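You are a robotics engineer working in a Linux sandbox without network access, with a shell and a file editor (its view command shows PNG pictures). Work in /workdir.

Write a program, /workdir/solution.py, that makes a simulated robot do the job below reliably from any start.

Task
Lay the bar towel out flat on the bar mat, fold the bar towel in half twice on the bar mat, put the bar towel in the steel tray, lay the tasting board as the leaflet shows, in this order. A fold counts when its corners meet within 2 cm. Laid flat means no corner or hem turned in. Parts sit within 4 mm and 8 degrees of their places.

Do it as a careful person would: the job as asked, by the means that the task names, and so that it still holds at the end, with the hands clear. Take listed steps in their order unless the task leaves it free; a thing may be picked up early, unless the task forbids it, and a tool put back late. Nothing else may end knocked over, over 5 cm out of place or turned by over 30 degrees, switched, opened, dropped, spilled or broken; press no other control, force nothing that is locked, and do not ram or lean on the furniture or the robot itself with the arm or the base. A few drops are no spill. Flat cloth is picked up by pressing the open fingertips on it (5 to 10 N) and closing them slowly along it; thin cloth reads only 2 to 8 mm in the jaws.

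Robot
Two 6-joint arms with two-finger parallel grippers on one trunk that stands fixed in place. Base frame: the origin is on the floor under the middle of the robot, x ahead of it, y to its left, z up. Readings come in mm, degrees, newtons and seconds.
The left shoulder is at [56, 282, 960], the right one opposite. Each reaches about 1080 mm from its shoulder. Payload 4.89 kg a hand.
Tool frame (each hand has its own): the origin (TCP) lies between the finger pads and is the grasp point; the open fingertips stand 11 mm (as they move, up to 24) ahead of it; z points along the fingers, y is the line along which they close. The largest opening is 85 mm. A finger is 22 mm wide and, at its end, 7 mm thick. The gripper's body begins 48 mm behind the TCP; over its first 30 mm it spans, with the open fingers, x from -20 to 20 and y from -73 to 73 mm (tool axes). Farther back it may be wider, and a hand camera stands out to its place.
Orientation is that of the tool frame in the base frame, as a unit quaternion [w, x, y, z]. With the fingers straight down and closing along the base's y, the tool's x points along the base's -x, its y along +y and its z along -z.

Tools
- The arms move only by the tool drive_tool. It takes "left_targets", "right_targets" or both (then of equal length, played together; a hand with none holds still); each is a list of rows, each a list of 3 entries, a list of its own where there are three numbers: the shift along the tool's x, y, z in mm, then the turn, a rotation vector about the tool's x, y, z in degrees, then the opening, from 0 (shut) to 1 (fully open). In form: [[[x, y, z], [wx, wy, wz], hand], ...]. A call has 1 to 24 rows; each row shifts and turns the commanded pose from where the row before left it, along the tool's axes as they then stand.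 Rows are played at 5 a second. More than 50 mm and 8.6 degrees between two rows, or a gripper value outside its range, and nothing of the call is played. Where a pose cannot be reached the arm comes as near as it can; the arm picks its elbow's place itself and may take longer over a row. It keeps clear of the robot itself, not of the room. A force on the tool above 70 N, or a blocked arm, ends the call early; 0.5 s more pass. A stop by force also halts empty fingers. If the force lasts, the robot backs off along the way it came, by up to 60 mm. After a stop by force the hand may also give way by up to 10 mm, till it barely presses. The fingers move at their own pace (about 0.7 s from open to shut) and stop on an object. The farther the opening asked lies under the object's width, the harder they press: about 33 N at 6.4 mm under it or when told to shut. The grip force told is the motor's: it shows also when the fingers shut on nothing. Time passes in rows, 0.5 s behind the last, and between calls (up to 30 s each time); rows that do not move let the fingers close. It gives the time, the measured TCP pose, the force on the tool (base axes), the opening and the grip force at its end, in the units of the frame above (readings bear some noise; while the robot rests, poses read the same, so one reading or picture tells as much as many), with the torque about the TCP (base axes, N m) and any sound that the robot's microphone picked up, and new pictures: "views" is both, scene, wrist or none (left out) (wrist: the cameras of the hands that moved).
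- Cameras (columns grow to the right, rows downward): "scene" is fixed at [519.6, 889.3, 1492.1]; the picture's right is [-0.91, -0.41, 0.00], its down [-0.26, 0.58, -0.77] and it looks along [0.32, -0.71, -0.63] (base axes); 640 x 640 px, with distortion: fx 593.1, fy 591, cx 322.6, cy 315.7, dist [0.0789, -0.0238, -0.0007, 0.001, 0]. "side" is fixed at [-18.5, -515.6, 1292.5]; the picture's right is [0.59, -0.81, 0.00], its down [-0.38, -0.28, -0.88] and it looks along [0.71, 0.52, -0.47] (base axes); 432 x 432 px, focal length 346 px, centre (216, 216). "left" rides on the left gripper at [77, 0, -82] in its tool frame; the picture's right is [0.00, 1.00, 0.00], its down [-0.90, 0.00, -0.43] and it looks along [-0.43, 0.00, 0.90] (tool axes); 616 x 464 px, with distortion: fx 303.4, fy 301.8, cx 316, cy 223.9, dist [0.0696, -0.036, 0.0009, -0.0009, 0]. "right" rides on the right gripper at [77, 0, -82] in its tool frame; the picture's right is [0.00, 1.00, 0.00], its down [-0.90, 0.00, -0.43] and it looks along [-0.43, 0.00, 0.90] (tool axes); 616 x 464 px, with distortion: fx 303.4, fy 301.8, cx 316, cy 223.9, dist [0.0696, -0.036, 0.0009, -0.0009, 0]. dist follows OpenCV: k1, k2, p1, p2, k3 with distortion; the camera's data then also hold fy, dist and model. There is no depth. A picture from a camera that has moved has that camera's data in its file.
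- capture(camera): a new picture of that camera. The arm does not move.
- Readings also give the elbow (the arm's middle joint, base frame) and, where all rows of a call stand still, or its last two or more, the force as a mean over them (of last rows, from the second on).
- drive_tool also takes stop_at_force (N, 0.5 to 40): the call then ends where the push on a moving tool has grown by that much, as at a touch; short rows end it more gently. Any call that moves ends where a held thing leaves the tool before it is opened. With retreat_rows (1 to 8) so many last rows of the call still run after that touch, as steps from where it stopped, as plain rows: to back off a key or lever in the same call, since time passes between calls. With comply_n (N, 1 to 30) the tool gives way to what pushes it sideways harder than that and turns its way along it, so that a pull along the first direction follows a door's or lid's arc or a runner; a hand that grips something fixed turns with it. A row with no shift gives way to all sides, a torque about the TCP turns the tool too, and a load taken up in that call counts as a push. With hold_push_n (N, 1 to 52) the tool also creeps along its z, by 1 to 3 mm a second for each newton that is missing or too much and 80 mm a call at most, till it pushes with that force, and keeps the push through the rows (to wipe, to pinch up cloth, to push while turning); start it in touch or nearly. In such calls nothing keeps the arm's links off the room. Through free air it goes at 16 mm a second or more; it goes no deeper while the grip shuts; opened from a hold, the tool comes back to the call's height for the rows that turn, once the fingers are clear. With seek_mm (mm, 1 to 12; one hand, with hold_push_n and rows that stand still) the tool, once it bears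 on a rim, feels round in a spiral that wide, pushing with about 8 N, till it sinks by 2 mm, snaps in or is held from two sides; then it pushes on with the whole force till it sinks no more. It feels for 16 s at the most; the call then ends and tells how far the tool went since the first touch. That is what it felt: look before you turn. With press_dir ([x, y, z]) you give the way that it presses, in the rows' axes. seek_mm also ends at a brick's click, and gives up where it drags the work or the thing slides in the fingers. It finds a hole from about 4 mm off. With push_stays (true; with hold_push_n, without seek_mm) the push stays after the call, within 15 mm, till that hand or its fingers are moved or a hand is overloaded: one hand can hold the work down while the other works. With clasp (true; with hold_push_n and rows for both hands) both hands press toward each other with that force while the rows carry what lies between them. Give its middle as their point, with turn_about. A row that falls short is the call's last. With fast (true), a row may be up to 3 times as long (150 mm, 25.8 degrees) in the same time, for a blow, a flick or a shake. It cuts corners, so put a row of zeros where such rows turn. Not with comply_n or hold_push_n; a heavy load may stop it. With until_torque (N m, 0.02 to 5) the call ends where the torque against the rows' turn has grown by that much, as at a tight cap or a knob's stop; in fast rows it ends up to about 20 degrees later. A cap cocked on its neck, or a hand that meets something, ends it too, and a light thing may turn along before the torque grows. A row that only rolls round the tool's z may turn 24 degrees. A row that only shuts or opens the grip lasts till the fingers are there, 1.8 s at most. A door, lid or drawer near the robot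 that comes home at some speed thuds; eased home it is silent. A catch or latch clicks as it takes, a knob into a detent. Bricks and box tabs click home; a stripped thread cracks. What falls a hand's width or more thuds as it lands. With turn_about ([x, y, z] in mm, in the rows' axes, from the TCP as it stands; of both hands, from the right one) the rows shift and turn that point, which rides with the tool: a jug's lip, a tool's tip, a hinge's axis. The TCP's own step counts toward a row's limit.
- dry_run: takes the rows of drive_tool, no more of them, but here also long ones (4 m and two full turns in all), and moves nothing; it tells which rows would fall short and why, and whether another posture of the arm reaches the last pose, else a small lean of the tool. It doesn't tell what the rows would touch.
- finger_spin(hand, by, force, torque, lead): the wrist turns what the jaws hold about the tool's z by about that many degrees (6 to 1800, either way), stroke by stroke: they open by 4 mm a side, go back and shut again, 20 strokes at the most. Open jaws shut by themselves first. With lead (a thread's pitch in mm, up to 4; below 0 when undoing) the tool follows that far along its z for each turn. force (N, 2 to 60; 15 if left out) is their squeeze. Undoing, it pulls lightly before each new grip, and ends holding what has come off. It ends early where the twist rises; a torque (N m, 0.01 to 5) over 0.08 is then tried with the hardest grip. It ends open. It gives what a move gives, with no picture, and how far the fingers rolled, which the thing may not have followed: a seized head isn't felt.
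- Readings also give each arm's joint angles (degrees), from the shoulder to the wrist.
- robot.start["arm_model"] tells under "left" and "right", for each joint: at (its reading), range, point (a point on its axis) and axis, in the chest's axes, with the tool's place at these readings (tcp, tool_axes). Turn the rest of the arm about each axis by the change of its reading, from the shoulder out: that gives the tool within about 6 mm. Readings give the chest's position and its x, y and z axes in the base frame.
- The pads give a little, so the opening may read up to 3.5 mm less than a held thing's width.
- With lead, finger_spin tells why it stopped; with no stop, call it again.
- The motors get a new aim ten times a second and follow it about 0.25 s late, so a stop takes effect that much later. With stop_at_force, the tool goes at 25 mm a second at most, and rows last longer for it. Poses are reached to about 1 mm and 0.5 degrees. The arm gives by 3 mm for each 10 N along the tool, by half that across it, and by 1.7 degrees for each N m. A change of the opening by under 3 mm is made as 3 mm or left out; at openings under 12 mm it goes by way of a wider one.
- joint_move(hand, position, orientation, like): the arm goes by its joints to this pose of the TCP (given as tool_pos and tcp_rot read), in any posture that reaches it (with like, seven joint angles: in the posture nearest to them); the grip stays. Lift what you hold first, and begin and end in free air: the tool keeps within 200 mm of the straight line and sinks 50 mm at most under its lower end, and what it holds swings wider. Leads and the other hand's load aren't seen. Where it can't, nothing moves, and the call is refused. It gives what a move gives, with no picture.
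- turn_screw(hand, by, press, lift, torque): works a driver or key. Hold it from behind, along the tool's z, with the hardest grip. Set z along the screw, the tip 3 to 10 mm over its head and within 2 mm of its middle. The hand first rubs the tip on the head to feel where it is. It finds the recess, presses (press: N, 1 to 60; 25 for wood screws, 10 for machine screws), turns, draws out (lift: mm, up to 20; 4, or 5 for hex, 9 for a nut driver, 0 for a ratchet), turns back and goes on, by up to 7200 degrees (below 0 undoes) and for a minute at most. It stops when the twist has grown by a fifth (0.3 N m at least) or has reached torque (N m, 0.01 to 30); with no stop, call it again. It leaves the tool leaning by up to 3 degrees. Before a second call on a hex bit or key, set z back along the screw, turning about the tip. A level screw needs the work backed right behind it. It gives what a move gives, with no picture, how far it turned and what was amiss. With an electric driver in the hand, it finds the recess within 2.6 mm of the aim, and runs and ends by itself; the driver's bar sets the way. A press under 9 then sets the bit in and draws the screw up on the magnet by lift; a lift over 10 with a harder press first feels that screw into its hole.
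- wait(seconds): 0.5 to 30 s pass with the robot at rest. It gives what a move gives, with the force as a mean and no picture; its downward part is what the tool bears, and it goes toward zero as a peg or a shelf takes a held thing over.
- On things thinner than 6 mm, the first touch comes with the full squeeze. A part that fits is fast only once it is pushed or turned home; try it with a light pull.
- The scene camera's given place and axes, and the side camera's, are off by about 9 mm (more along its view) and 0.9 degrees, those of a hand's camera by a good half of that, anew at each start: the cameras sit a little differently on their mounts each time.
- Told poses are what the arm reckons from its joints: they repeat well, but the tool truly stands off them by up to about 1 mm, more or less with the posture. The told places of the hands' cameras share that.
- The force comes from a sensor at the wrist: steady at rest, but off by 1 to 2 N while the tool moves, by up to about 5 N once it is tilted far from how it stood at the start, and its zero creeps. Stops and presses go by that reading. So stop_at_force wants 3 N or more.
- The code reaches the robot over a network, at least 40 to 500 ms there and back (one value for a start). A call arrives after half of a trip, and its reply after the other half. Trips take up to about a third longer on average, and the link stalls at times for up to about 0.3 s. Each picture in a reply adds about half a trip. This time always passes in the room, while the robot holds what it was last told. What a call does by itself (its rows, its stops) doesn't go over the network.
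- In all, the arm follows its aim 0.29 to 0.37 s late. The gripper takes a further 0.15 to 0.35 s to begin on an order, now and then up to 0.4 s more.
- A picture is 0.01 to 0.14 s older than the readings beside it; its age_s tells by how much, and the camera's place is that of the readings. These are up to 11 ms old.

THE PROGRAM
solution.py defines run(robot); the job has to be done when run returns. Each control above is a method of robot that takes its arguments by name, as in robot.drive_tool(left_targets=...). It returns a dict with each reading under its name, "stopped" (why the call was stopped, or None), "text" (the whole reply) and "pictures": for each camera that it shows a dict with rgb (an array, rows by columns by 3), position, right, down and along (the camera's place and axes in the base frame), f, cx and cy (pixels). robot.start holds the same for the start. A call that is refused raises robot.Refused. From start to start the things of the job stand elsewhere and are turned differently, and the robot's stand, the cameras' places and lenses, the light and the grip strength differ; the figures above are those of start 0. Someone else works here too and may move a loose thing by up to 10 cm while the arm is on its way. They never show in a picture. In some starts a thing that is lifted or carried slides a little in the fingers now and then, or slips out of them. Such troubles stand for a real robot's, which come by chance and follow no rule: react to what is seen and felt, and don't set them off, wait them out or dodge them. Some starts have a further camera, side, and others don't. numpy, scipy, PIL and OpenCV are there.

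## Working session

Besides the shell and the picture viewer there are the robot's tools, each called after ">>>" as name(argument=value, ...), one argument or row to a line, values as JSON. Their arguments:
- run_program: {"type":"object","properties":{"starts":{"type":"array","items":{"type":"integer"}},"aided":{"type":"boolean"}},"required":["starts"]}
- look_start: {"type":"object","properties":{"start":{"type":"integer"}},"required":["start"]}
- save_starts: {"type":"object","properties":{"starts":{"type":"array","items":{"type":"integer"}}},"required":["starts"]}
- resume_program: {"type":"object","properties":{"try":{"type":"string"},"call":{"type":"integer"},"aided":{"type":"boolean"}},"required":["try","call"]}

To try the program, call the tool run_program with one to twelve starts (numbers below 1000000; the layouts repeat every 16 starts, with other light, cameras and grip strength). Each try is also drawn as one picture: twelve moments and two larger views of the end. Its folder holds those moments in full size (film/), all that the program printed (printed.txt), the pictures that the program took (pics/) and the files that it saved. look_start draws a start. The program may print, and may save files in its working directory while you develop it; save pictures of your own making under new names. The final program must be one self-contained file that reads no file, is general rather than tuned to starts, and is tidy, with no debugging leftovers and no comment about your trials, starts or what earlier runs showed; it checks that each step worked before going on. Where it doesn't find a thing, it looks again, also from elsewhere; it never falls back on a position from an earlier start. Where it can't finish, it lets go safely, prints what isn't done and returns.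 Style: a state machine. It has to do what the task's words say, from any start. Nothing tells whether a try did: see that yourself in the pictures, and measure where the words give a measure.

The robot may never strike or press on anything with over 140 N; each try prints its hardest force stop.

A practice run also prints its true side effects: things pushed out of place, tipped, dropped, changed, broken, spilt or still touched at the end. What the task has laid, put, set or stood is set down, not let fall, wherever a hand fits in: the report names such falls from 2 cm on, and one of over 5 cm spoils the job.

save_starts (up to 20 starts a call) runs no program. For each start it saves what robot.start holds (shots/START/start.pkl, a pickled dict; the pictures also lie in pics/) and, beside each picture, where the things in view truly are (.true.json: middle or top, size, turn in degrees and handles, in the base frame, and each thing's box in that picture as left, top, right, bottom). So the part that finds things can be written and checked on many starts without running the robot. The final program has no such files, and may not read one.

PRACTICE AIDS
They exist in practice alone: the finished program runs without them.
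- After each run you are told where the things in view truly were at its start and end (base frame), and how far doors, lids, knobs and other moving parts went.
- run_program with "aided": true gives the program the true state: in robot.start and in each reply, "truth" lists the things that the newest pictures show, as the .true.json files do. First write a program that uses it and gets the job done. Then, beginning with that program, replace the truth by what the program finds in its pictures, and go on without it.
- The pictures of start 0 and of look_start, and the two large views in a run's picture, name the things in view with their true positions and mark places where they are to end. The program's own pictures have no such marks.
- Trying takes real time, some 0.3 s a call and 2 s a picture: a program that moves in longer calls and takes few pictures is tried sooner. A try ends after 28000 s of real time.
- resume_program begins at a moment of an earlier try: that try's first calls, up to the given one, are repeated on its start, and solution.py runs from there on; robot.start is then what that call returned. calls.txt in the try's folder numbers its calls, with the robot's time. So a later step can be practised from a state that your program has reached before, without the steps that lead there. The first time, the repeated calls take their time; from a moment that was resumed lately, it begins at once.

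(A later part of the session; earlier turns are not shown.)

>>> run_program(
  starts=[172,173,180,181,182,183,185,186,187,189,190,191],
  aided=true,
)

```text
start 172: the program ran to its end; ended at 347 s after 128 calls; force stops 0; side effects: none; picture: runs/072_start172/film.png
truly, at the start (base frame, mm): bar towel middle [945.0, -341.0, 761.0], its own corners [[885.0, -362.0, 741.0], [950.0, -431.0, 759.0], [985.0, -422.0, 744.0], [872.0, -274.0, 741.0]], 20% lying open; bar mat top [800.0, -10.0, 744.0], turned -90.0 degrees; towel tray top [725.0, -375.0, 744.0], turned -90.0 degrees; yellow taster glass middle [892.0, 340.0, 776.0], turned -98.0 degrees; yellow name block middle [812.0, 401.0, 756.0], turned -74.0 degrees; red taster glass middle [899.0, 512.0, 776.0], turned -95.0 degrees; red name block middle [799.0, 268.0, 756.0], turned -97.0 degrees; black taster glass middle [901.0, 228.0, 776.0], turned -100.0 degrees; black name block middle [821.0, 512.0, 756.0], turned -83.0 degrees; blue taster glass middle [916.0, 428.0, 776.0], turned -101.0 degrees; blue name block middle [801.0, 337.0, 756.0], turned -89.0 degrees; steel tray middle [725.0, -375.0, 751.0], turned -90.0 degrees
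truly, at the end (base frame, mm): bar towel middle [945.0, -341.0, 761.0], its own corners [[885.0, -362.0, 741.0], [950.0, -431.0, 759.0], [985.0, -422.0, 744.0], [872.0, -274.0, 741.0]], 20% lying open; bar mat top [800.0, -10.0, 744.0], turned -90.0 degrees; towel tray top [725.0, -375.0, 744.0], turned -90.0 degrees; yellow taster glass middle [724.0, 469.0, 786.0], turned -28.0 degrees; yellow name block middle [669.0, 469.0, 778.0], turned -90.0 degrees; red taster glass middle [724.0, 404.0, 786.0], turned -10.0 degrees; red name block middle [669.0, 403.0, 778.0], turned -90.0 degrees; black taster glass middle [724.0, 337.0, 786.0], turned -30.0 degrees; black name block middle [669.0, 338.0, 778.0], turned -90.0 degrees; blue taster glass middle [723.0, 272.0, 786.0], turned -30.0 degrees; blue name block middle [669.0, 271.0, 778.0], turned -90.0 degrees; tasting board middle [705.0, 370.0, 755.0], turned -90.0 degrees; steel tray middle [725.0, -375.0, 751.0], turned -90.0 degrees
0 s: find the bar mat
46 s: find the tasting board and read the leaflet
60 s: seat the taster glasses
208 s: seat the name blocks

start 173: the program ran to its end; ended at 520 s after 194 calls; force stops 0; side effects: none; picture: runs/072_start173/film.png
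truly, at the start (base frame, mm): bar towel middle [945.0, -341.0, 761.0], its own corners [[885.0, -362.0, 741.0], [950.0, -431.0, 759.0], [985.0, -422.0, 744.0], [872.0, -274.0, 741.0]], 20% lying open; bar mat top [800.0, -10.0, 744.0], turned -90.0 degrees; towel tray top [725.0, -375.0, 744.0], turned -90.0 degrees; yellow taster glass middle [900.0, 335.0, 776.0], turned -126.0 degrees; yellow name block middle [820.0, 411.0, 756.0], turned -96.0 degrees; red taster glass middle [930.0, 533.0, 776.0], turned -77.0 degrees; red name block middle [791.0, 242.0, 756.0], turned -110.0 degrees; black taster glass middle [901.0, 232.0, 776.0], turned -109.0 degrees; black name block middle [945.0, 445.0, 756.0], turned -102.0 degrees; blue taster glass middle [892.0, 411.0, 776.0], turned -95.0 degrees; blue name block middle [806.0, 337.0, 756.0], turned -87.0 degrees; steel tray middle [725.0, -375.0, 751.0], turned -90.0 degrees; tasting board middle [705.0, 370.0, 755.0], turned -90.0 degrees
truly, at the end (base frame, mm): bar towel middle [945.0, -341.0, 761.0], its own corners [[885.0, -362.0, 741.0], [950.0, -431.0, 759.0], [985.0, -422.0, 744.0], [872.0, -274.0, 741.0]], 20% lying open; bar mat top [800.0, -10.0, 744.0], turned -90.0 degrees; towel tray top [725.0, -375.0, 744.0], turned -90.0 degrees; yellow taster glass middle [723.0, 470.0, 786.0], turned -11.0 degrees; yellow name block middle [669.0, 469.0, 778.0], turned -90.0 degrees; red taster glass middle [724.0, 404.0, 786.0], turned -7.0 degrees; red name block middle [669.0, 403.0, 778.0], turned -90.0 degrees; black taster glass middle [724.0, 338.0, 786.0], turned -39.0 degrees; black name block middle [726.0, 119.0, 750.0], turned 180.0 degrees; blue taster glass middle [724.0, 272.0, 786.0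], turned -25.0 degrees; blue name block middle [670.0, 271.0, 778.0], turned -90.0 degrees; tasting board middle [705.0, 370.0, 755.0], turned -90.0 degrees; steel tray middle [725.0, -375.0, 751.0], turned -90.0 degrees; leaflet middle [1098.0, 249.0, 873.0], turned -84.0 degrees
0 s: find the bar mat
42 s: find the tasting board and read the leaflet
54 s: seat the taster glasses
192 s: seat the name blocks

start 180: the program ran to its end; ended at 292 s after 124 calls; force stops 0; side effects: none; picture: runs/072_start180/film.png
truly, at the start (base frame, mm): bar towel middle [945.0, -341.0, 761.0], its own corners [[885.0, -362.0, 741.0], [950.0, -431.0, 759.0], [985.0, -422.0, 744.0], [872.0, -274.0, 741.0]], 20% lying open; bar mat top [800.0, -10.0, 744.0], turned -90.0 degrees; towel tray top [725.0, -375.0, 744.0], turned -90.0 degrees; yellow taster glass middle [920.0, 331.0, 776.0], turned -107.0 degrees; yellow name block middle [828.0, 399.0, 756.0], turned -109.0 degrees; red taster glass middle [842.0, 567.0, 776.0], turned -74.0 degrees; red name block middle [860.0, 258.0, 756.0], turned -106.0 degrees; black taster glass middle [928.0, 248.0, 776.0], turned -95.0 degrees; black name block middle [842.0, 496.0, 756.0], turned -120.0 degrees; blue taster glass middle [892.0, 417.0, 776.0], turned -96.0 degrees; blue name block middle [795.0, 243.0, 756.0], turned -109.0 degrees; tasting board middle [705.0, 370.0, 755.0], turned -90.0 degrees; steel tray middle [725.0, -375.0, 751.0], turned -90.0 degrees
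truly, at the end (base frame, mm): bar towel middle [945.0, -341.0, 761.0], its own corners [[885.0, -362.0, 741.0], [950.0, -431.0, 759.0], [985.0, -422.0, 744.0], [872.0, -274.0, 741.0]], 20% lying open; bar mat top [800.0, -10.0, 744.0], turned -90.0 degrees; towel tray top [725.0, -375.0, 744.0], turned -90.0 degrees; yellow taster glass middle [724.0, 470.0, 786.0], turned -6.0 degrees; yellow name block middle [670.0, 470.0, 778.0], turned -90.0 degrees; red taster glass middle [724.0, 404.0, 786.0], turned -5.0 degrees; red name block middle [669.0, 403.0, 778.0], turned -90.0 degrees; black taster glass middle [724.0, 338.0, 786.0], turned -25.0 degrees; black name block middle [669.0, 338.0, 778.0], turned -90.0 degrees; blue taster glass middle [724.0, 272.0, 786.0], turned -26.0 degrees; blue name block middle [669.0, 271.0, 778.0], turned -90.0 degrees; tasting board middle [705.0, 370.0, 755.0], turned -90.0 degrees; steel tray middle [725.0, -375.0, 751.0], turned -90.0 degrees; leaflet middle [1080.0, 300.0, 873.0], turned -87.0 degrees
0 s: find the bar mat
40 s: find the tasting board and read the leaflet
52 s: seat the taster glasses
172 s: seat the name blocks

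start 181: the program ran to its end; ended at 576 s after 217 calls; force stops 0; side effects: none; picture: runs/072_start181/film.png
truly, at the start (base frame, mm): bar towel middle [945.0, -341.0, 761.0], its own corners [[885.0, -362.0, 741.0], [950.0, -431.0, 759.0], [985.0, -422.0, 744.0], [872.0, -274.0, 741.0]], 20% lying open; bar mat top [800.0, -10.0, 744.0], turned -90.0 degrees; towel tray top [725.0, -375.0, 744.0], turned -90.0 degrees; yellow taster glass middle [938.0, 353.0, 776.0], turned -81.0 degrees; yellow name block middle [875.0, 358.0, 756.0], turned -107.0 degrees; red taster glass middle [959.0, 512.0, 776.0], turned -91.0 degrees; red name block middle [800.0, 259.0, 756.0], turned -108.0 degrees; black taster glass middle [905.0, 234.0, 776.0], turned -62.0 degrees; black name block middle [796.0, 512.0, 756.0], turned -62.0 degrees; blue taster glass middle [920.0, 436.0, 776.0], turned -113.0 degrees; blue name block middle [805.0, 371.0, 756.0], turned -108.0 degrees; tasting board middle [705.0, 370.0, 755.0], turned -90.0 degrees; steel tray middle [725.0, -375.0, 751.0], turned -90.0 degrees
truly, at the end (base frame, mm): bar towel middle [945.0, -341.0, 761.0], its own corners [[885.0, -362.0, 741.0], [950.0, -431.0, 759.0], [985.0, -422.0, 744.0], [872.0, -274.0, 741.0]], 20% lying open; bar mat top [800.0, -10.0, 744.0], turned -90.0 degrees; towel tray top [725.0, -375.0, 744.0], turned -90.0 degrees; yellow taster glass middle [723.0, 469.0, 786.0], turned 55.0 degrees; yellow name block middle [669.0, 468.0, 778.0], turned -91.0 degrees; red taster glass middle [721.0, 402.0, 786.0], turned -19.0 degrees; red name block middle [668.0, 403.0, 778.0], turned -90.0 degrees; black taster glass middle [723.0, 336.0,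 786.0], turned 5.0 degrees; black name block middle [693.0, 387.0, 782.0], turned -66.0 degrees; blue taster glass middle [723.0, 272.0, 786.0], turned -42.0 degrees; blue name block middle [668.0, 270.0, 778.0], turned -90.0 degrees; tasting board middle [704.0, 370.0, 755.0], turned -90.0 degrees; steel tray middle [725.0, -375.0, 751.0], turned -90.0 degrees
0 s: find the bar mat
42 s: find the tasting board and read the leaflet
55 s: seat the taster glasses
312 s: seat the name blocks

start 182: the program ran to its end; ended at 331 s after 127 calls; force stops 0; side effects: none; picture: runs/072_start182/film.png
truly, at the start (base frame, mm): bar towel middle [945.0, -341.0, 761.0], its own corners [[885.0, -362.0, 741.0], [950.0, -431.0, 759.0], [985.0, -422.0, 744.0], [872.0, -274.0, 741.0]], 20% lying open; bar mat top [800.0, -10.0, 744.0], turned -90.0 degrees; towel tray top [725.0, -375.0, 744.0], turned -90.0 degrees; yellow taster glass middle [934.0, 344.0, 776.0], turned -85.0 degrees; yellow name block middle [861.0, 363.0, 756.0], turned -108.0 degrees; red taster glass middle [905.0, 523.0, 776.0], turned -56.0 degrees; red name block middle [848.0, 233.0, 756.0], turned -87.0 degrees; black taster glass middle [923.0, 246.0, 776.0], turned -122.0 degrees; black name block middle [822.0, 529.0, 756.0], turned -113.0 degrees; blue taster glass middle [883.0, 443.0, 776.0], turned -100.0 degrees; blue name block middle [808.0, 378.0, 756.0], turned -90.0 degrees; tasting board middle [705.0, 370.0, 755.0], turned -90.0 degrees; steel tray middle [725.0, -375.0, 751.0], turned -90.0 degrees
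truly, at the end (base frame, mm): bar towel middle [945.0, -341.0, 761.0], its own corners [[885.0, -362.0, 741.0], [950.0, -431.0, 759.0], [985.0, -422.0, 744.0], [872.0, -274.0, 741.0]], 20% lying open; bar mat top [800.0, -10.0, 744.0], turned -90.0 degrees; towel tray top [725.0, -375.0, 744.0], turned -90.0 degrees; yellow taster glass middle [723.0, 467.0, 786.0], turned -11.0 degrees; yellow name block middle [859.0, 356.0, 756.0], turned -107.0 degrees; red taster glass middle [723.0, 401.0, 786.0], turned -16.0 degrees; red name block middle [848.0, 233.0, 756.0], turned -87.0 degrees; black taster glass middle [723.0, 335.0, 786.0], turned -66.0 degrees; black name block middle [822.0, 529.0, 756.0], turned -113.0 degrees; blue taster glass middle [872.0, 407.0, 778.0], turned -105.0 degrees; blue name block middle [808.0, 378.0, 756.0], turned -90.0 degrees; tasting board middle [704.0, 367.0, 755.0], turned -91.0 degrees; steel tray middle [725.0, -375.0, 751.0], turned -90.0 degrees
0 s: find the bar mat
38 s: find the tasting board and read the leaflet
49 s: seat the taster glasses

start 183: the program ran to its end; ended at 646 s after 244 calls; force stops 0; side effects: none; picture: runs/072_start183/film.png
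truly, at the start (base frame, mm): bar towel middle [945.0, -341.0, 761.0], its own corners [[885.0, -362.0, 741.0], [950.0, -431.0, 759.0], [985.0, -422.0, 744.0], [872.0, -274.0, 741.0]], 20% lying open; bar mat top [800.0, -10.0, 744.0], turned -90.0 degrees; towel tray top [725.0, -375.0, 744.0], turned -90.0 degrees; yellow taster glass middle [915.0, 321.0, 776.0], turned -89.0 degrees; yellow name block middle [801.0, 424.0, 756.0], turned -74.0 degrees; red taster glass middle [868.0, 527.0, 776.0], turned -96.0 degrees; red name block middle [838.0, 231.0, 756.0], turned -115.0 degrees; black taster glass middle [898.0, 225.0, 776.0], turned -99.0 degrees; black name block middle [796.0, 486.0, 756.0], turned -89.0 degrees; blue taster glass middle [878.0, 392.0, 776.0], turned -120.0 degrees; blue name block middle [837.0, 306.0, 756.0], turned -76.0 degrees; tasting board middle [705.0, 370.0, 755.0], turned -90.0 degrees; steel tray middle [725.0, -375.0, 751.0], turned -90.0 degrees
truly, at the end (base frame, mm): bar towel middle [945.0, -341.0, 761.0], its own corners [[885.0, -362.0, 741.0], [950.0, -431.0, 759.0], [985.0, -422.0, 744.0], [872.0, -274.0, 741.0]], 20% lying open; bar mat top [800.0, -10.0, 744.0], turned -90.0 degrees; towel tray top [725.0, -375.0, 744.0], turned -90.0 degrees; yellow taster glass middle [712.0, 478.0, 786.0], turned 86.0 degrees; yellow name block middle [801.0, 428.0, 756.0], turned -76.0 degrees; red taster glass middle [806.0, 321.0, 781.0], turned 133.0 degrees; red name block middle [838.0, 231.0, 756.0], turned -115.0 degrees; black taster glass middle [716.0, 345.0, 786.0], turned -28.0 degrees; black name block middle [796.0, 486.0, 756.0], turned -89.0 degrees; blue taster glass middle [718.0, 279.0, 786.0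], turned -48.0 degrees; blue name block middle [858.0, 310.0, 746.0], turned -78.0 degrees; tasting board middle [696.0, 377.0, 755.0], turned -88.0 degrees; steel tray middle [725.0, -375.0, 751.0], turned -90.0 degrees; leaflet middle [1102.0, 191.0, 873.0], turned -78.0 degrees
0 s: find the bar mat
38 s: find the tasting board and read the leaflet
50 s: seat the taster glasses

start 185: the program ran to its end; ended at 545 s after 184 calls; force stops 0; side effects: none; picture: runs/072_start185/film.png
truly, at the start (base frame, mm): bar towel middle [945.0, -341.0, 761.0], its own corners [[885.0, -362.0, 741.0], [950.0, -431.0, 759.0], [985.0, -422.0, 744.0], [872.0, -274.0, 741.0]], 20% lying open; bar mat top [800.0, -10.0, 744.0], turned -90.0 degrees; towel tray top [725.0, -375.0, 744.0], turned -90.0 degrees; yellow taster glass middle [965.0, 345.0, 776.0], turned -90.0 degrees; yellow name block middle [889.0, 340.0, 756.0], turned -70.0 degrees; red taster glass middle [944.0, 523.0, 776.0], turned -81.0 degrees; red name block middle [803.0, 252.0, 756.0], turned -75.0 degrees; black taster glass middle [879.0, 237.0, 776.0], turned -52.0 degrees; black name block middle [890.0, 406.0, 756.0], turned -126.0 degrees; blue taster glass middle [970.0, 414.0, 776.0], turned -100.0 degrees; blue name block middle [818.0, 314.0, 756.0], turned -124.0 degrees; steel tray middle [725.0, -375.0, 751.0], turned -90.0 degrees
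truly, at the end (base frame, mm): bar towel middle [945.0, -341.0, 761.0], its own corners [[885.0, -362.0, 741.0], [950.0, -431.0, 759.0], [985.0, -422.0, 744.0], [872.0, -274.0, 741.0]], 20% lying open; bar mat top [800.0, -10.0, 744.0], turned -90.0 degrees; towel tray top [725.0, -375.0, 744.0], turned -90.0 degrees; yellow taster glass middle [724.0, 470.0, 786.0], turned -33.0 degrees; yellow name block middle [669.0, 470.0, 778.0], turned -90.0 degrees; red taster glass middle [723.0, 403.0, 786.0], turned -10.0 degrees; red name block middle [669.0, 402.0, 778.0], turned -90.0 degrees; black taster glass middle [724.0, 337.0, 786.0], turned 18.0 degrees; black name block middle [726.0, 119.0, 750.0], turned -179.0 degrees; blue taster glass middle [723.0, 272.0, 786.0], turned -30.0 degrees; blue name block middle [669.0, 272.0, 778.0], turned -90.0 degrees; tasting board middle [705.0, 370.0, 755.0], turned -90.0 degrees; steel tray middle [725.0, -375.0, 751.0], turned -90.0 degrees
0 s: find the bar mat
46 s: find the tasting board and read the leaflet
59 s: seat the taster glasses
296 s: seat the name blocks

start 186: the program ran to its end; ended at 594 s after 209 calls; force stops 0; side effects: none; picture: runs/072_start186/film.png
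truly, at the start (base frame, mm): bar towel middle [945.0, -341.0, 761.0], its own corners [[885.0, -362.0, 741.0], [950.0, -431.0, 759.0], [985.0, -422.0, 744.0], [872.0, -274.0, 741.0]], 20% lying open; bar mat top [800.0, -10.0, 744.0], turned -90.0 degrees; towel tray top [725.0, -375.0, 744.0], turned -90.0 degrees; yellow taster glass middle [900.0, 346.0, 776.0], turned -101.0 degrees; yellow name block middle [801.0, 421.0, 756.0], turned -84.0 degrees; red taster glass middle [908.0, 506.0, 776.0], turned -63.0 degrees; red name block middle [789.0, 228.0, 756.0], turned -92.0 degrees; black taster glass middle [902.0, 275.0, 776.0], turned -85.0 degrees; black name block middle [835.0, 509.0, 756.0], turned -66.0 degrees; blue taster glass middle [881.0, 413.0, 776.0], turned -88.0 degrees; blue name block middle [801.0, 350.0, 756.0], turned -64.0 degrees; steel tray middle [725.0, -375.0, 751.0], turned -90.0 degrees
truly, at the end (base frame, mm): bar towel middle [945.0, -341.0, 761.0], its own corners [[885.0, -362.0, 741.0], [950.0, -431.0, 759.0], [985.0, -422.0, 744.0], [872.0, -274.0, 741.0]], 20% lying open; bar mat top [800.0, -10.0, 744.0], turned -90.0 degrees; towel tray top [725.0, -375.0, 744.0], turned -90.0 degrees; yellow taster glass middle [724.0, 470.0, 786.0], turned 14.0 degrees; yellow name block middle [668.0, 470.0, 778.0], turned -90.0 degrees; red taster glass middle [724.0, 404.0, 786.0], turned 7.0 degrees; red name block middle [670.0, 403.0, 778.0], turned -90.0 degrees; black taster glass middle [723.0, 338.0, 786.0], turned -15.0 degrees; black name block middle [692.0, 383.0, 784.0], turned 69.0 degrees; blue taster glass middle [723.0, 272.0, 786.0], turned -17.0 degrees; blue name block middle [668.0, 272.0, 778.0],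 turned -90.0 degrees; tasting board middle [705.0, 370.0, 755.0], turned -90.0 degrees; steel tray middle [725.0, -375.0, 751.0], turned -90.0 degrees
0 s: find the bar mat
41 s: find the tasting board and read the leaflet
53 s: seat the taster glasses
192 s: seat the name blocks

start 187: the program ran to its end; ended at 527 s after 203 calls; force stops 0; side effects: none; picture: runs/072_start187/film.png
truly, at the start (base frame, mm): bar towel middle [945.0, -341.0, 761.0], its own corners [[885.0, -362.0, 741.0], [950.0, -431.0, 759.0], [985.0, -422.0, 744.0], [872.0, -274.0, 741.0]], 20% lying open; bar mat top [800.0, -10.0, 744.0], turned -90.0 degrees; towel tray top [725.0, -375.0, 744.0], turned -90.0 degrees; yellow taster glass middle [890.0, 323.0, 776.0], turned -86.0 degrees; yellow name block middle [952.0, 323.0, 756.0], turned -68.0 degrees; red taster glass middle [838.0, 567.0, 776.0], turned -100.0 degrees; red name block middle [809.0, 259.0, 756.0], turned -129.0 degrees; black taster glass middle [875.0, 251.0, 776.0], turned -87.0 degrees; black name block middle [826.0, 446.0, 756.0], turned -64.0 degrees; blue taster glass middle [918.0, 409.0, 776.0], turned -62.0 degrees; blue name block middle [930.0, 240.0, 756.0], turned -91.0 degrees; steel tray middle [725.0, -375.0, 751.0], turned -90.0 degrees; tasting board middle [705.0, 370.0, 755.0], turned -90.0 degrees
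truly, at the end (base frame, mm): bar towel middle [945.0, -341.0, 761.0], its own corners [[885.0, -362.0, 741.0], [950.0, -431.0, 759.0], [985.0, -422.0, 744.0], [872.0, -274.0, 741.0]], 20% lying open; bar mat top [800.0, -10.0, 744.0], turned -90.0 degrees; towel tray top [725.0, -375.0, 744.0], turned -90.0 degrees; yellow taster glass middle [724.0, 470.0, 786.0], turned -46.0 degrees; yellow name block middle [668.0, 470.0, 778.0], turned -90.0 degrees; red taster glass middle [723.0, 404.0, 786.0], turned -30.0 degrees; red name block middle [668.0, 404.0, 778.0], turned -90.0 degrees; black taster glass middle [723.0, 337.0, 786.0], turned -17.0 degrees; black name block middle [699.0, 376.0, 787.0], turned 11.0 degrees; blue taster glass middle [723.0, 272.0, 786.0], turned 8.0 degrees; blue name block middle [668.0, 272.0, 778.0], turned -90.0 degrees; tasting board middle [704.0, 370.0, 755.0], turned -90.0 degrees; steel tray middle [725.0, -375.0, 751.0], turned -90.0 degrees
0 s: find the bar mat
36 s: find the tasting board and read the leaflet
48 s: seat the taster glasses
161 s: seat the name blocks

start 189: the program ran to its end; ended at 745 s after 268 calls; force stops 0; side effects: none; picture: runs/072_start189/film.png
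truly, at the start (base frame, mm): bar towel middle [945.0, -341.0, 761.0], its own corners [[885.0, -362.0, 741.0], [950.0, -431.0, 759.0], [985.0, -422.0, 744.0], [872.0, -274.0, 741.0]], 20% lying open; bar mat top [800.0, -10.0, 744.0], turned -90.0 degrees; towel tray top [725.0, -375.0, 744.0], turned -90.0 degrees; yellow taster glass middle [900.0, 335.0, 776.0], turned -126.0 degrees; yellow name block middle [820.0, 411.0, 756.0], turned -96.0 degrees; red taster glass middle [930.0, 533.0, 776.0], turned -77.0 degrees; red name block middle [791.0, 242.0, 756.0], turned -110.0 degrees; black taster glass middle [901.0, 232.0, 776.0], turned -109.0 degrees; black name block middle [945.0, 445.0, 756.0], turned -102.0 degrees; blue taster glass middle [892.0, 411.0, 776.0], turned -95.0 degrees; blue name block middle [806.0, 337.0, 756.0], turned -87.0 degrees; tasting board middle [705.0, 370.0, 755.0], turned -90.0 degrees; steel tray middle [725.0, -375.0, 751.0], turned -90.0 degrees
truly, at the end (base frame, mm): bar towel middle [945.0, -341.0, 761.0], its own corners [[885.0, -362.0, 741.0], [950.0, -431.0, 759.0], [985.0, -422.0, 744.0], [872.0, -274.0, 741.0]], 20% lying open; bar mat top [800.0, -10.0, 744.0], turned -90.0 degrees; towel tray top [725.0, -375.0, 744.0], turned -90.0 degrees; yellow taster glass middle [724.0, 470.0, 786.0], turned -11.0 degrees; yellow name block middle [669.0, 469.0, 778.0], turned -90.0 degrees; red taster glass middle [724.0, 404.0, 786.0], turned -6.0 degrees; red name block middle [668.0, 402.0, 778.0], turned -90.0 degrees; black taster glass middle [724.0, 338.0, 786.0], turned -41.0 degrees; black name block middle [733.0, 111.0, 750.0], turned -4.0 degrees; blue taster glass middle [724.0, 272.0, 786.0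], turned -26.0 degrees; blue name block middle [606.0, 272.0, 746.0], turned -92.0 degrees; tasting board middle [705.0, 370.0, 755.0], turned -90.0 degrees; steel tray middle [725.0, -375.0, 751.0], turned -90.0 degrees
0 s: find the bar mat
41 s: find the tasting board and read the leaflet
54 s: seat the taster glasses
192 s: seat the name blocks

start 190: the program ran to its end; ended at 473 s after 190 calls; force stops 0; side effects: none; picture: runs/072_start190/film.png
truly, at the start (base frame, mm): bar towel middle [945.0, -341.0, 761.0], its own corners [[885.0, -362.0, 741.0], [950.0, -431.0, 759.0], [985.0, -422.0, 744.0], [872.0, -274.0, 741.0]], 20% lying open; bar mat top [800.0, -10.0, 744.0], turned -90.0 degrees; towel tray top [725.0, -375.0, 744.0], turned -90.0 degrees; yellow taster glass middle [914.0, 320.0, 776.0], turned -91.0 degrees; yellow name block middle [810.0, 396.0, 756.0], turned -79.0 degrees; red taster glass middle [912.0, 545.0, 776.0], turned -81.0 degrees; red name block middle [857.0, 290.0, 756.0], turned -104.0 degrees; black taster glass middle [921.0, 257.0, 776.0], turned -91.0 degrees; black name block middle [795.0, 516.0, 756.0], turned -79.0 degrees; blue taster glass middle [911.0, 400.0, 776.0], turned -94.0 degrees; blue name block middle [808.0, 289.0, 756.0], turned -110.0 degrees; tasting board middle [705.0, 370.0, 755.0], turned -90.0 degrees; steel tray middle [725.0, -375.0, 751.0], turned -90.0 degrees
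truly, at the end (base frame, mm): bar towel middle [945.0, -341.0, 761.0], its own corners [[885.0, -362.0, 741.0], [950.0, -431.0, 759.0], [985.0, -422.0, 744.0], [872.0, -274.0, 741.0]], 20% lying open; bar mat top [800.0, -10.0, 744.0], turned -90.0 degrees; towel tray top [725.0, -375.0, 744.0], turned -90.0 degrees; yellow taster glass middle [723.0, 469.0, 786.0], turned -30.0 degrees; yellow name block middle [668.0, 470.0, 778.0], turned -90.0 degrees; red taster glass middle [723.0, 403.0, 786.0], turned -10.0 degrees; red name block middle [669.0, 403.0, 778.0], turned -90.0 degrees; black taster glass middle [723.0, 338.0, 786.0], turned -20.0 degrees; black name block middle [726.0, 119.0, 750.0], turned -180.0 degrees; blue taster glass middle [724.0, 272.0, 786.0], turned -23.0 degrees; blue name block middle [669.0, 271.0, 778.0], turned -90.0 degrees; tasting board middle [705.0, 370.0, 755.0], turned -90.0 degrees; steel tray middle [725.0, -375.0, 751.0], turned -90.0 degrees
0 s: find the bar mat
40 s: find the tasting board and read the leaflet
52 s: seat the taster glasses
253 s: seat the name blocks

start 191: the program ran to its end; ended at 494 s after 200 calls; force stops 0; side effects: none; picture: runs/072_start191/film.png
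truly, at the start (base frame, mm): bar towel middle [945.0, -341.0, 761.0], its own corners [[885.0, -362.0, 741.0], [950.0, -431.0, 759.0], [985.0, -422.0, 744.0], [872.0, -274.0, 741.0]], 20% lying open; bar mat top [800.0, -10.0, 744.0], turned -90.0 degrees; towel tray top [725.0, -375.0, 744.0], turned -90.0 degrees; yellow taster glass middle [975.0, 332.0, 776.0], turned -84.0 degrees; yellow name block middle [953.0, 400.0, 756.0], turned -77.0 degrees; red taster glass middle [845.0, 563.0, 776.0], turned -105.0 degrees; red name block middle [809.0, 262.0, 756.0], turned -86.0 degrees; black taster glass middle [932.0, 251.0, 776.0], turned -113.0 degrees; black name block middle [798.0, 485.0, 756.0], turned -99.0 degrees; blue taster glass middle [881.0, 442.0, 776.0], turned -103.0 degrees; blue name block middle [873.0, 365.0, 756.0], turned -89.0 degrees; steel tray middle [725.0, -375.0, 751.0], turned -90.0 degrees
truly, at the end (base frame, mm): bar towel middle [945.0, -341.0, 761.0], its own corners [[885.0, -362.0, 741.0], [950.0, -431.0, 759.0], [985.0, -422.0, 744.0], [872.0, -274.0, 741.0]], 20% lying open; bar mat top [800.0, -10.0, 744.0], turned -90.0 degrees; towel tray top [725.0, -375.0, 744.0], turned -90.0 degrees; yellow taster glass middle [722.0, 470.0, 786.0], turned -14.0 degrees; yellow name block middle [668.0, 469.0, 778.0], turned -90.0 degrees; red taster glass middle [724.0, 404.0, 786.0], turned -35.0 degrees; red name block middle [688.0, 377.0, 791.0], turned 0.0 degrees; black taster glass middle [724.0, 338.0, 786.0], turned -42.0 degrees; black name block middle [726.0, 120.0, 750.0], turned 0.0 degrees; blue taster glass middle [722.0, 272.0, 786.0], turned -23.0 degrees; blue name block middle [669.0, 271.0, 778.0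], turned -90.0 degrees; tasting board middle [705.0, 370.0, 755.0], turned -90.0 degrees; steel tray middle [725.0, -375.0, 751.0], turned -90.0 degrees
0 s: find the bar mat
38 s: find the tasting board and read the leaflet
49 s: seat the taster glasses
171 s: seat the name blocks
```

```bash
cd /workdir; python3 dev/bsum.py 072 173 185 190 | cut -c1-330; grep -h "stop_at_force\|Refused\|Traceback" runs/072*/log.txt | head -3; grep -h "!!" runs/072_start180/log.txt | cut -c1-200
```

```text
173 b99 
   yelG f77 c74 h[-0.2,0.8]88 b80 d5.0 s4.9 h[-0.8,1.0]87 b81 d0.2  ([723, 470, 786], -11, 0) 
   redG f81 c76 h[-1.0,0.7]84 b83 d-0.1  ([724, 404, 786], -7, 0) 
   blaG f80 c75 h[-1.5,0.5]78 b95 d-0.2  ([724, 338, 786], -39, 0) 
   bluG f78 c72 h[0.1,0.3]86 b95 d0.1  ([724, 272, 786], -25, 0) b92 yelg58 43 redg69 37 blag75 43 blug75 39 
   yelB f79 c81 h[-0.4,0.7]89 b90 d-0.6  ([669, 469, 778], -90, 0) 
   redB f94 c92 h[0.8,0.7]93 b93 d-0.7  ([669, 403, 778], -90, 0) 
   bluB f77 c92 h[1.1,0.3]95 b97 d-0.4  ([670, 271, 778], -90, 0) 
   blaB f50/42/47/45 c54 DROPPED 0.67 ([791, 378, 746], -112, 90) b104 
   blaB f50/42/48/37 c51 b104 
   blaB f50/43/48/39 c62 c33 lying ([724, 95, 750], 180, 90) stood ([726, 119, 750], 180, 90) b104 
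   blaB f c45 b104 
   TROUBLE the black name block was not found 
   END 520.4 744.4871852397919
185 b105 
   yelG f81 c75 DROPPED 0.15 ([972, 279, 762], -160, 88) b105 
   redG f83 c76 h[1.5,0.4]82 b97 d-0.2  ([723, 403, 786], -10, 0) 
   blaG f80 c81 h[0.6,0.6]74 b97 d-0.3  ([724, 337, 786], 18, 0) 
   bluG f88 c78 h[0.5,0.3]87 b94 d-0.1  ([723, 271, 786], -31, 0) 
   yelG f29/85 c74 c87 lying ([724, 95, 766], -172, 88) stood ([724, 91, 780], -103, 0) b106 
   yelG f c78 h[0.8,0.5]82 b97 d0.2  ([724, 469, 786], -33, 0) b104 yelg78 54 redg71 45 blag84 55 blug74 46 
   blaB f77 c72 DROPPED 0.48 ([870, 386, 746], -149, 90) b105 
   redB f91 c92 h[-0.4,-0.4]92 b101 d-0.6  ([669, 402, 778], -90, 0) 
   bluB f93 c95 h[1.0,-0.9]96 b99 d7.6 s-0.4  ([669, 272, 778], -90, 0) 
   yelB f92 c96 h[0.0,-0.7]94 b97 d7.3 s-0.4  ([669, 470, 778], -90, 0) 
   blaB f49/95 c62 c31 lying ([725, 95, 750], -180, 90) stood ([726, 119, 750], -179, 90) b105 
   blaB f c11 b105 
   TROUBLE the black name block was not found 
   END 544.5 793.397189617157
190 b104 
   yelG f77 c66 DROPPED 0.75 ([842, 476, 762], 102, 89) b104 
   redG f80 c73 h[-1.1,-0.8]86 b103 d-0.3  ([724, 403, 786], -10, 0) 
   blaG f91 c83 h[-1.2,1.0]79 b102 d0.0  ([723, 338, 786], -20, 0) 
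   bluG f81 c74 h[-0.9,0.3]87 b99 d-0.0  ([724, 272, 786], -23, 0) 
   yelG f31/78 c82 c88 lying ([728, 94, 766], -169, 88) stood ([729, 97, 780], -101, 0) b104 
   yelG f c76 h[-0.5,0.3]85 b103 d-0.1  ([723, 469, 786], -31, 0) b103 yelg79 45 redg70 44 blag84 55 blug73 47 
   yelB f92 c95 h[-1.6,1.5]95 b103 d7.2 s-0.5  ([668, 470, 778], -90, 0) 
   redB f92 c93 h[-0.1,1.3]90 b98 d-0.3  ([669, 403, 778], -90, 0) 
   blaB f92 c85 DROPPED 0.21 ([791, 502, 746], -118, 90) b104 
   bluB f90 c92 h[-0.4,1.4]94 b99 d-0.5  ([669, 271, 778], -90, 0) 
   blaB f48/88 c78 c44 lying ([726, 96, 750], -180, 90) stood ([726, 119, 750], -180, 90) b104 
   blaB f c30 b104 
   TROUBLE the black name block was not found 
   END 473.4 713.4525952339172
   !! 94 the left tool went since the first touch: [-1.3, -1.1, -7.8] | stopped in row 10 (left hand): it sank and bears again, or is held from two sides; the commanded pose is now the measured one
```

```bash
cd /workdir; grep -h -E "stood|lying" runs/04[34]*/log.txt runs/072*/log.txt | cut -c1-120; grep -n -B12 -A3 "stood" runs/072_start190/log.txt | tail -22 | cut -c1-200
```

```text
   lying ([725.0, 85.0, 766.0], 0.0, 88) tip [724.0, 69.3, 838.3]
   stood ([724.0, 93.0, 780.0], -15.0, 0) tip [723.7, 96.0, 871.0]
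   lying ([722.0, 94.0, 766.0], -5.0, 88) tip [724.2, 118.9, 839.7]
   stood ([722.0, 95.0, 780.0], -73.0, 0) tip [722.0, 99.3, 864.8]
   lying ([725.0, 92.0, 750.0], 0.0, 90) tip [724.9, 117.9, 839.8]
   stood ([725.0, 88.0, 760.0], 1.0, 0) tip [725.4, 84.8, 843.9]
   lying ([727.0, 91.0, 766.0], -1.0, 88) tip [726.8, 69.9, 839.5]
   stood ([728.0, 89.0, 781.0], 17.0, 177) tip [728.7, 86.0, 865.6]
   lying ([724.0, 86.0, 766.0], -180.0, 88) tip [725.2, 121.7, 838.2]
   stood ([721.0, 95.0, 780.0], 127.0, 180) tip [721.5, 90.5, 854.0]
   lying ([724.0, 94.0, 766.0], 179.0, 88) tip [724.0, 119.7, 838.0]
   stood ([727.0, 92.0, 780.0], 166.0, 0) tip [725.1, 89.9, 863.9]
   lying ([724.0, 95.0, 750.0], 180.0, 90) tip [724.6, 69.0, 839.4]
   stood ([726.0, 119.0, 750.0], 180.0, 90) tip [725.6, 100.4, 865.8]
   lying ([723.0, 96.0, 766.0], -2.0, 88) tip [723.3, 69.8, 839.3]
   stood ([720.0, 99.0, 780.0], -15.0, 0) tip [720.7, 101.0, 865.7]
   lying ([726.0, 92.0, 766.0], 1.0, 88) tip [725.4, 117.9, 837.2]
   stood ([727.0, 89.0, 780.0], 14.0, 0) tip [727.4, 87.3, 865.9]
   lying ([724.0, 95.0, 766.0], -172.0, 88) tip [724.3, 67.9, 839.1]
   stood ([724.0, 91.0, 780.0], -103.0, 0) tip [723.7, 88.8, 866.0]
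   lying ([725.0, 95.0, 750.0], -180.0, 90) tip [725.3, 117.4, 839.3]
   stood ([726.0, 119.0, 750.0], -179.0, 90) tip [725.9, 100.0, 863.0]
   lying ([728.0, 94.0, 766.0], -169.0, 88) tip [725.3, 120.3, 838.7]
   stood ([729.0, 97.0, 780.0], -101.0, 0) tip [729.0, 100.2, 864.2]
   lying ([726.0, 96.0, 750.0], -180.0, 90) tip [726.0, 120.4, 838.9]
   stood ([726.0, 119.0, 750.0], -180.0, 90) tip [725.2, 99.0, 865.2]
   lying ([726.0, 95.0, 750.0], 0.0, 90) tip [724.9, 118.4, 838.6]
   stood ([726.0, 120.0, 750.0], 0.0, 90) tip [726.6, 99.0, 864.7]
65-206s #82 gripped True o 44.8 0.0
66:   stood ([729.0, 97.0, 780.0], -101.0, 0) tip [729.0, 100.2, 864.2]
67-221s #88 board [705.3, 371.1, 739.4, 0.4] 104 o 82.9 0.0
68-224s #90 TAKE yellow taster glass o 82.9 0.0
69-227s #91 close yellow [729.  99. 743.  92.] 76 o 82.9 0.0
--
128-361s #147 down -0.5 [ 0. -0.  4.] o 44.8 0.0
129-   put ([669.0, 271.0, 778.0], -90.0, 0) tip [669.2, 271.0, 856.3]
130-367s #151 found name block black False [782. 506. 739. -23.] 48 o 84.8 0.0
131-367s #151 found name block black True [791. 504. 739. -27.] 88 o 84.8 0.0
132-367s #151 TAKE black name block o 84.8 0.0
133-371s #152 close black [792. 504. 739. -27.] 78 o 84.8 0.0
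134-   true black name block ([791.0, 502.0, 746.0], -118.0, 90)
135-379s #155 gripped True o 44.8 0.0
136-394s #161 close black [724.  97. 743. -89.] 44 o 85.3 0.0
137-   true black name block ([726.0, 96.0, 750.0], -180.0, 90)
138-   lying ([726.0, 96.0, 750.0], -180.0, 90) tip [726.0, 120.4, 838.9]
139-404s #164 gripped True o 44.8 0.0
140:   stood ([726.0, 119.0, 750.0], -180.0, 90) tip [725.2, 99.0, 865.2]
141-418s #170 board [705.2, 371.4, 739.4, 0.4] 104 o 85.3 0.0
142-421s #172 TAKE black name block o 85.3 0.0
143-424s #173 close black [723. 109. 743. -90.] 30 o 85.3 0.0
```

```bash
cd /workdir; python3 dev/bsum.py 072 182 183 189 186 | cut -c1-250; grep -B6 -A3 SLIP runs/043_start99/log.txt runs/066_start172/log.txt | cut -c1-200
```

```text
182 b88 
   yelG f79 c71 h[-0.2,0.5]85 b76 d0.1  ([723, 470, 786], -10, 0) 
   redG f82 c77 h[0.2,0.8]85 b71 d-0.0  ([724, 404, 786], -16, 0) 
   blaG f75 c76 h[3.2,-0.6]36 b80 d10.9 s8.0 h[5.0,0.8]67 b75 PUT b91 
   bluG f71 c74 SLIP b90 
   blaG f c73 h[1.2,-0.5]36 b77 d21.6 s21.1 h[4.1,0.8]35 b78 PUT b91 
   blaG f c76 h[-1.2,0.8]70 b75 d-0.3  ([723, 335, 786], -66, 0) 
   TROUBLE the blue taster glass was not found 
   END 330.6 508.1249587535858
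183 b105 
   yelG f76 c73 DROPPED 0.75 ([718, 422, 784], -46, 88) b100 
   redG f80 c72 SLIP b100 
   blaG f83 c77 h[1.0,-0.1]82 b104 d0.1  ([723, 338, 786], -29, 0) 
   bluG f81 c73 h[1.6,0.5]84 b98 d-0.1  ([723, 272, 786], -50, 0) 
   yelG f36/43/26/80 c80 c80 c82 lying ([726, 92, 766], 1, 88) stood ([727, 89, 780], 14, 0) b105 
   redG f52/44/18/28 c55 c53 h[2.4,-0.4]68 b102 d11.9 s11.3 h[3.5,-0.3]60 b103 d11.7 s10.9 h[0.4,-1.6]52 b99 d11.0 s10.7 PUT b106 
   yelG f c78 h[1.6,0.3]83 b102 d-0.0  ([711, 478, 786], 86, 0) 
   redG f c34 h[-6.6,-0.3]40 b104 d7.0 s6.9 h[1.5,-2.3]34 b104 d8.1 s7.9 h[1.5,-2.4]34 b105 d8.1 s8.0 PUT b105 
   redG f c33 h[1.4,1.8]33 b104 d7.8 s7.7 h[-6.6,-0.2]40 b105 d6.8 s6.6 h[1.1,-0.1]31 b105 d8.1 s8.1 PUT b105 
   redG f c34 h[-6.2,-0.2]40 b104 d7.2 s7.1 h[-6.1,-0.4]40 b105 d7.4 s7.2 h[-6.6,-0.1]41 b104 d7.7 s7.6 PUT b105 
   redG f c34 
   TROUBLE time 
   END 646.4 1021.5149788856506
186 b103 
   yelG f81 c72 h[2.1,-0.8]86 b99 d5.3 s5.1 h[2.2,-1.0]86 b100 d0.3  ([724, 470, 786], 14, 0) 
   redG f83 c77 h[1.6,-0.9]84 b100 d0.2  ([724, 404, 786], 7, 0) 
   blaG f87 c87 h[1.8,-0.3]80 b100 d0.1  ([723, 338, 786], -15, 0) 
   bluG f82 c79 h[1.4,-0.3]88 b96 d-0.2  ([723, 272, 786], -17, 0) b101 yelg77 50 redg70 42 blag83 48 blug74 44 
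   yelB f95 c96 h[1.0,-0.8]93 b102 d7.3 s-0.6  ([668, 470, 778], -90, 0) 
   redB f91 c93 h[0.8,-0.8]88 b98 d-0.4  ([670, 403, 778], -90, 0) 
   blaB f88 c76 DROPPED 0.86 ([692, 383, 784], 71, 90) b102 
   bluB f80 c96 h[1.4,-1.3]85 b95 d10.4 s2.5  ([668, 272, 778], -90, 0) 
   blaB f49/45/52/45 b103 
   blaB f49/48/51/43 b104 
   blaB f51/46/54/43 b104 
   blaB f49/40/51/41 b103 
   blaB f48/50/49/44 b101 
   blaB f48/46/52/44 b104 
   TROUBLE the black name block could not be seated 
   END 593.9 907.460123538971
189 b106 
   yelG f77 c74 h[-1.1,0.4]87 b100 d0.2  ([724, 470, 786], -11, 0) 
   redG f83 c74 h[-0.8,0.8]86 b99 d0.1  ([724, 404, 786], -6, 0) 
   blaG f88 c7 b105 
   bluG f86 c77 h[-0.4,0.7]87 b96 d-0.2  ([724, 272, 786], -26, 0) 
   blaG f92 c86 h[-1.4,0.8]75 b95 d0.2  ([724, 338, 786], -41, 0) b103 yelg80 52 redg72 45 blag87 51 blug79 46 
   yelB f92 c96 h[0.5,1.3]94 b99 d-0.5  ([669, 469, 778], -90, 0) 
   redB f95 c94 h[0.0,1.5]95 b98 d7.3 s-0.6  ([668, 402, 778], -90, 0) 
   blaB f95 c93 DROPPED 0.14 ([937, 446, 746], -83, 90) b105 
   bluB f96 c96 DROPPED 0.96 ([606, 275, 746], -91, 90) b105 
   blaB f63/94 c98 SLIP b105 
   bluB f23/15/15/70 c69 b105 
   bluB f18/23/19/72 c73 b105 
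   bluB f22/22/13/72 c70 b105 
   blaB f0/0/60/72 c23 b105 
   bluB f18/16/17/71 c68 b105 
   blaB f0/0/59/72 c20 b105 
   bluB f17/24/17/71 c67 b105 
   blaB f0/0/60/71 c23 b105 
   bluB f20/15/18/71 c68 b105 
   blaB f0/0/59/71 c40 b105 
   TROUBLE the blue name block could not be seated 
   END 744.5 1064.2544946670532
runs/043_start99/log.txt-TAKE blue taster glass ([908.0, 436.0, 776.0], -66.0, 0)
runs/043_start99/log.txt-158s #51 close blue [907. 438.   0.] 0.8 o 85.1 0.0
runs/043_start99/log.txt-167s #54 gripped True o 46.0 0.0
runs/043_start99/log.txt-   true ([908.0, 438.0, 776.0], -66.0, 1)
runs/043_start99/log.txt-   !! 55 stopped in row 9 (left hand): the held thing left the tool; the commanded pose is now the measured one
runs/043_start99/log.txt-   hover ([935.0, 466.0, 762.0], -44.0, 88) tip [843.9, 381.5, 865.7]
runs/043_start99/log.txt:170s #55 SLIP o 35.6 0.0
runs/043_start99/log.txt-177s #58 found taster glass blue [802. 321.   0.] 0.3 o 85.1 0.0
runs/043_start99/log.txt-184s #60 found taster glass blue [954. 483.   0.] 0.3 o 85.1 0.0
runs/043_start99/log.txt-189s #62 found taster glass blue [800. 323.   0.] 0.4 o 85.1 0.0
--
runs/066_start172/log.txt-803s #231 found taster glass black True [969. 243. 739. -58.] 74 o 85.1 84.7
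runs/066_start172/log.txt-803s #231 TAKE black taster glass o 85.1 84.7
runs/066_start172/log.txt-808s #232 close black [969. 245. 739. -54.] 72 o 85.1 84.7
runs/066_start172/log.txt-   true black taster glass ([969.0, 245.0, 762.0], 35.0, 88)
runs/066_start172/log.txt-818s #235 gripped True o 44.8 84.7
runs/066_start172/log.txt-   !! 236 stopped in row 6 (left hand): the held thing left the tool; the commanded pose is now the measured one
runs/066_start172/log.txt:820s #236 SLIP o 34.6 84.7
runs/066_start172/log.txt-827s #238 board [705.2, 368.2, 739.4, 0.1] 105 o 83.6 84.7
runs/066_start172/log.txt-831s #240 found taster glass black False [714. 197. 739.   0.] 26 o 83.6 84.7
runs/066_start172/log.txt-831s #240 found taster glass black True [971. 215. 739. -65.] 63 o 83.6 84.7
```

```bash
cd /workdir; sed -n '/TAKE black taster/,$p' runs/072_start182/log.txt | cut -c1-190 | head -70; ls runs/072_start182/pics/*_left.png | tail -30 | xargs -n1 basename | tr '\n' ' '
```

```text
108s #46 TAKE black taster glass o 85.0 0.0
110s #47 close black [923. 247. 740.   0.] 76 o 85.0 0.0
   true black taster glass ([923.0, 246.0, 776.0], -122.0, 0)
118s #50 gripped True o 45.8 0.0
   hover ([722.0, 340.0, 797.0], -59.0, 2) tip [723.0, 339.4, 818.2]
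122s #51 in hand [3.2, -0.6] 36 o 45.8 0.0
122s #51 board [705.0, 371.3, 739.8, 0.0] 80 o 45.8 0.0
127s #54 down 10.9 [-0. -0. -1.] o 44.8 0.0
   !! 55 the left tool went since the first touch: [-2.8, 0.5, -1.4]
144s #55 sought 8.0 [-3. -5.  9.] o 44.8 0.0
   hover ([723.0, 338.0, 812.0], -65.0, 0) tip [724.1, 340.7, 812.3]
147s #56 in hand [5.0, 0.8] 67 o 44.8 0.0
147s #56 board [702.8, 370.2, 739.8, -0.0] 75 o 44.8 0.0
147s #56 PUT BACK o 44.8 0.0
160s #61 board [704.1, 370.7, 739.8, -0.4] 91 o 85.0 0.0
164s #63 found taster glass blue False [883. 444. 740.   0.] 71 o 85.0 0.0
164s #63 TAKE blue taster glass o 85.0 0.0
166s #64 close blue [883. 445. 740.   0.] 74 o 85.0 0.0
   true blue taster glass ([883.0, 443.0, 776.0], -100.0, 0)
173s #67 gripped True o 45.5 0.0
   !! 68 stopped in row 6 (left hand): the held thing left the tool; the commanded pose is now the measured one
175s #68 SLIP o 34.6 0.0
181s #70 board [703.9, 370.7, 739.8, -0.4] 90 o 82.9 0.0
184s #72 found taster glass blue False [873. 407. 740.   0.] 32 o 82.9 0.0
184s #72 found taster glass blue True [793. 378. 740.   5.] 43 o 82.9 0.0
184s #72 found taster glass blue False [757. 365. 766.   0.] 15 o 82.9 0.0
184s #72 found taster glass blue True [704. 371. 762.   0.] 0 o 82.9 0.0
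189s #74 found taster glass blue False [824. 376. 740.   0.] 26 o 82.9 0.0
189s #74 found taster glass blue True [791. 375. 740.   9.] 47 o 82.9 0.0
189s #74 found taster glass blue False [704. 371. 762.   0.] 0 o 82.9 0.0
189s #74 found taster glass blue True [704. 371. 762.   0.] 0 o 82.9 0.0
193s #76 found taster glass blue False [873. 399. 740.   0.] 37 o 82.9 0.0
193s #76 found taster glass blue True [791. 383. 740.  -7.] 39 o 82.9 0.0
193s #76 found taster glass blue False [760. 410. 767.   0.] 22 o 82.9 0.0
193s #76 found taster glass blue True [759. 404. 764.  -8.] 37 o 82.9 0.0
198s #78 found taster glass blue False [808. 379. 740.   0.] 35 o 82.9 0.0
198s #78 found taster glass blue True [891. 424. 740. -72.] 39 o 82.9 0.0
198s #78 found taster glass blue False [728. 356. 775.   0.] 19 o 82.9 0.0
198s #78 found taster glass blue True [763. 371. 754.   0.] 32 o 82.9 0.0
204s #80 found taster glass blue False [807. 368. 740.   0.] 28 o 82.9 0.0
204s #80 found taster glass blue True [784. 368. 740.  26.] 42 o 82.9 0.0
204s #80 found taster glass blue False [754. 323. 758.   0.] 17 o 82.9 0.0
204s #80 found taster glass blue True [759. 339. 770.  40.] 31 o 82.9 0.0
204s #80 TAKE black taster glass o 82.9 0.0
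207s #81 close black [919. 247. 740.   0.] 73 o 82.9 0.0
   true black taster glass ([919.0, 246.0, 776.0], -135.0, 0)
214s #84 gripped True o 44.4 0.0
   hover ([721.0, 337.0, 799.0], -65.0, 1) tip [721.5, 338.8, 815.8]
218s #85 in hand [1.2, -0.5] 36 o 44.8 0.0
218s #85 board [703.5, 370.5, 739.8, -0.2] 77 o 44.8 0.0
223s #88 down 21.6 [-2. -3.  4.] o 44.8 0.0
   !! 89 the left tool went since the first touch: [-1.0, -1.4, -0.4]
240s #89 sought 21.1 [ 0. -0.  7.] o 44.8 0.0
   hover ([720.0, 335.0, 796.0], -65.0, 3) tip [721.0, 338.6, 811.6]
243s #90 in hand [4.1, 0.8] 35 o 44.8 0.0
243s #90 board [702.8, 368.3, 739.8, -0.1] 78 o 44.8 0.0
243s #90 PUT BACK o 44.8 0.0
256s #95 board [703.9, 368.9, 739.8, -0.6] 91 o 85.0 0.0
259s #97 found taster glass blue False [812. 379. 740.   0.] 38 o 85.0 0.0
259s #97 found taster glass blue True [792. 378. 740.   6.] 44 o 85.0 0.0
259s #97 found taster glass blue False [757. 364. 766.   0.] 16 o 85.0 0.0
259s #97 found taster glass blue True [704. 369. 762.   0.] 0 o 85.0 0.0
264s #99 found taster glass blue False [824. 376. 740.   0.] 26 o 85.0 0.0
264s #99 found taster glass blue True [791. 376. 740.  11.] 44 o 85.0 0.0
264s #99 found taster glass blue False [704. 369. 762.   0.] 0 o 85.0 0.0
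264s #99 found taster glass blue True [704. 369. 762.   0.] 0 o 85.0 0.0
268s #101 found taster glass blue False [872. 399. 740.   0.] 36 o 85.0 0.0
268s #101 found taster glass blue True [879. 412. 740. -76.] 37 o 85.0 0.0
268s #101 found taster glass blue False [760. 410. 770.   0.] 24 o 85.0 0.0
268s #101 found taster glass blue True [759. 403. 764.  -7.] 36 o 85.0 0.0
103_left.png 104_left.png 106_left.png 107_left.png 112_left.png 118_left.png 124_left.png 125_left.png 126_left.png 127_left.png 128_left.png 129_left.png 130_left.png 132_left.png 133_left.png 134_left.png 135_left.png 136_left.png 141_left.png 147_left.png 148_left.png 149_left.png 150_left.png 151_left.png 152_left.png 153_left.png 155_left.png 156_left.png 157_left.png 158_left.png 
```

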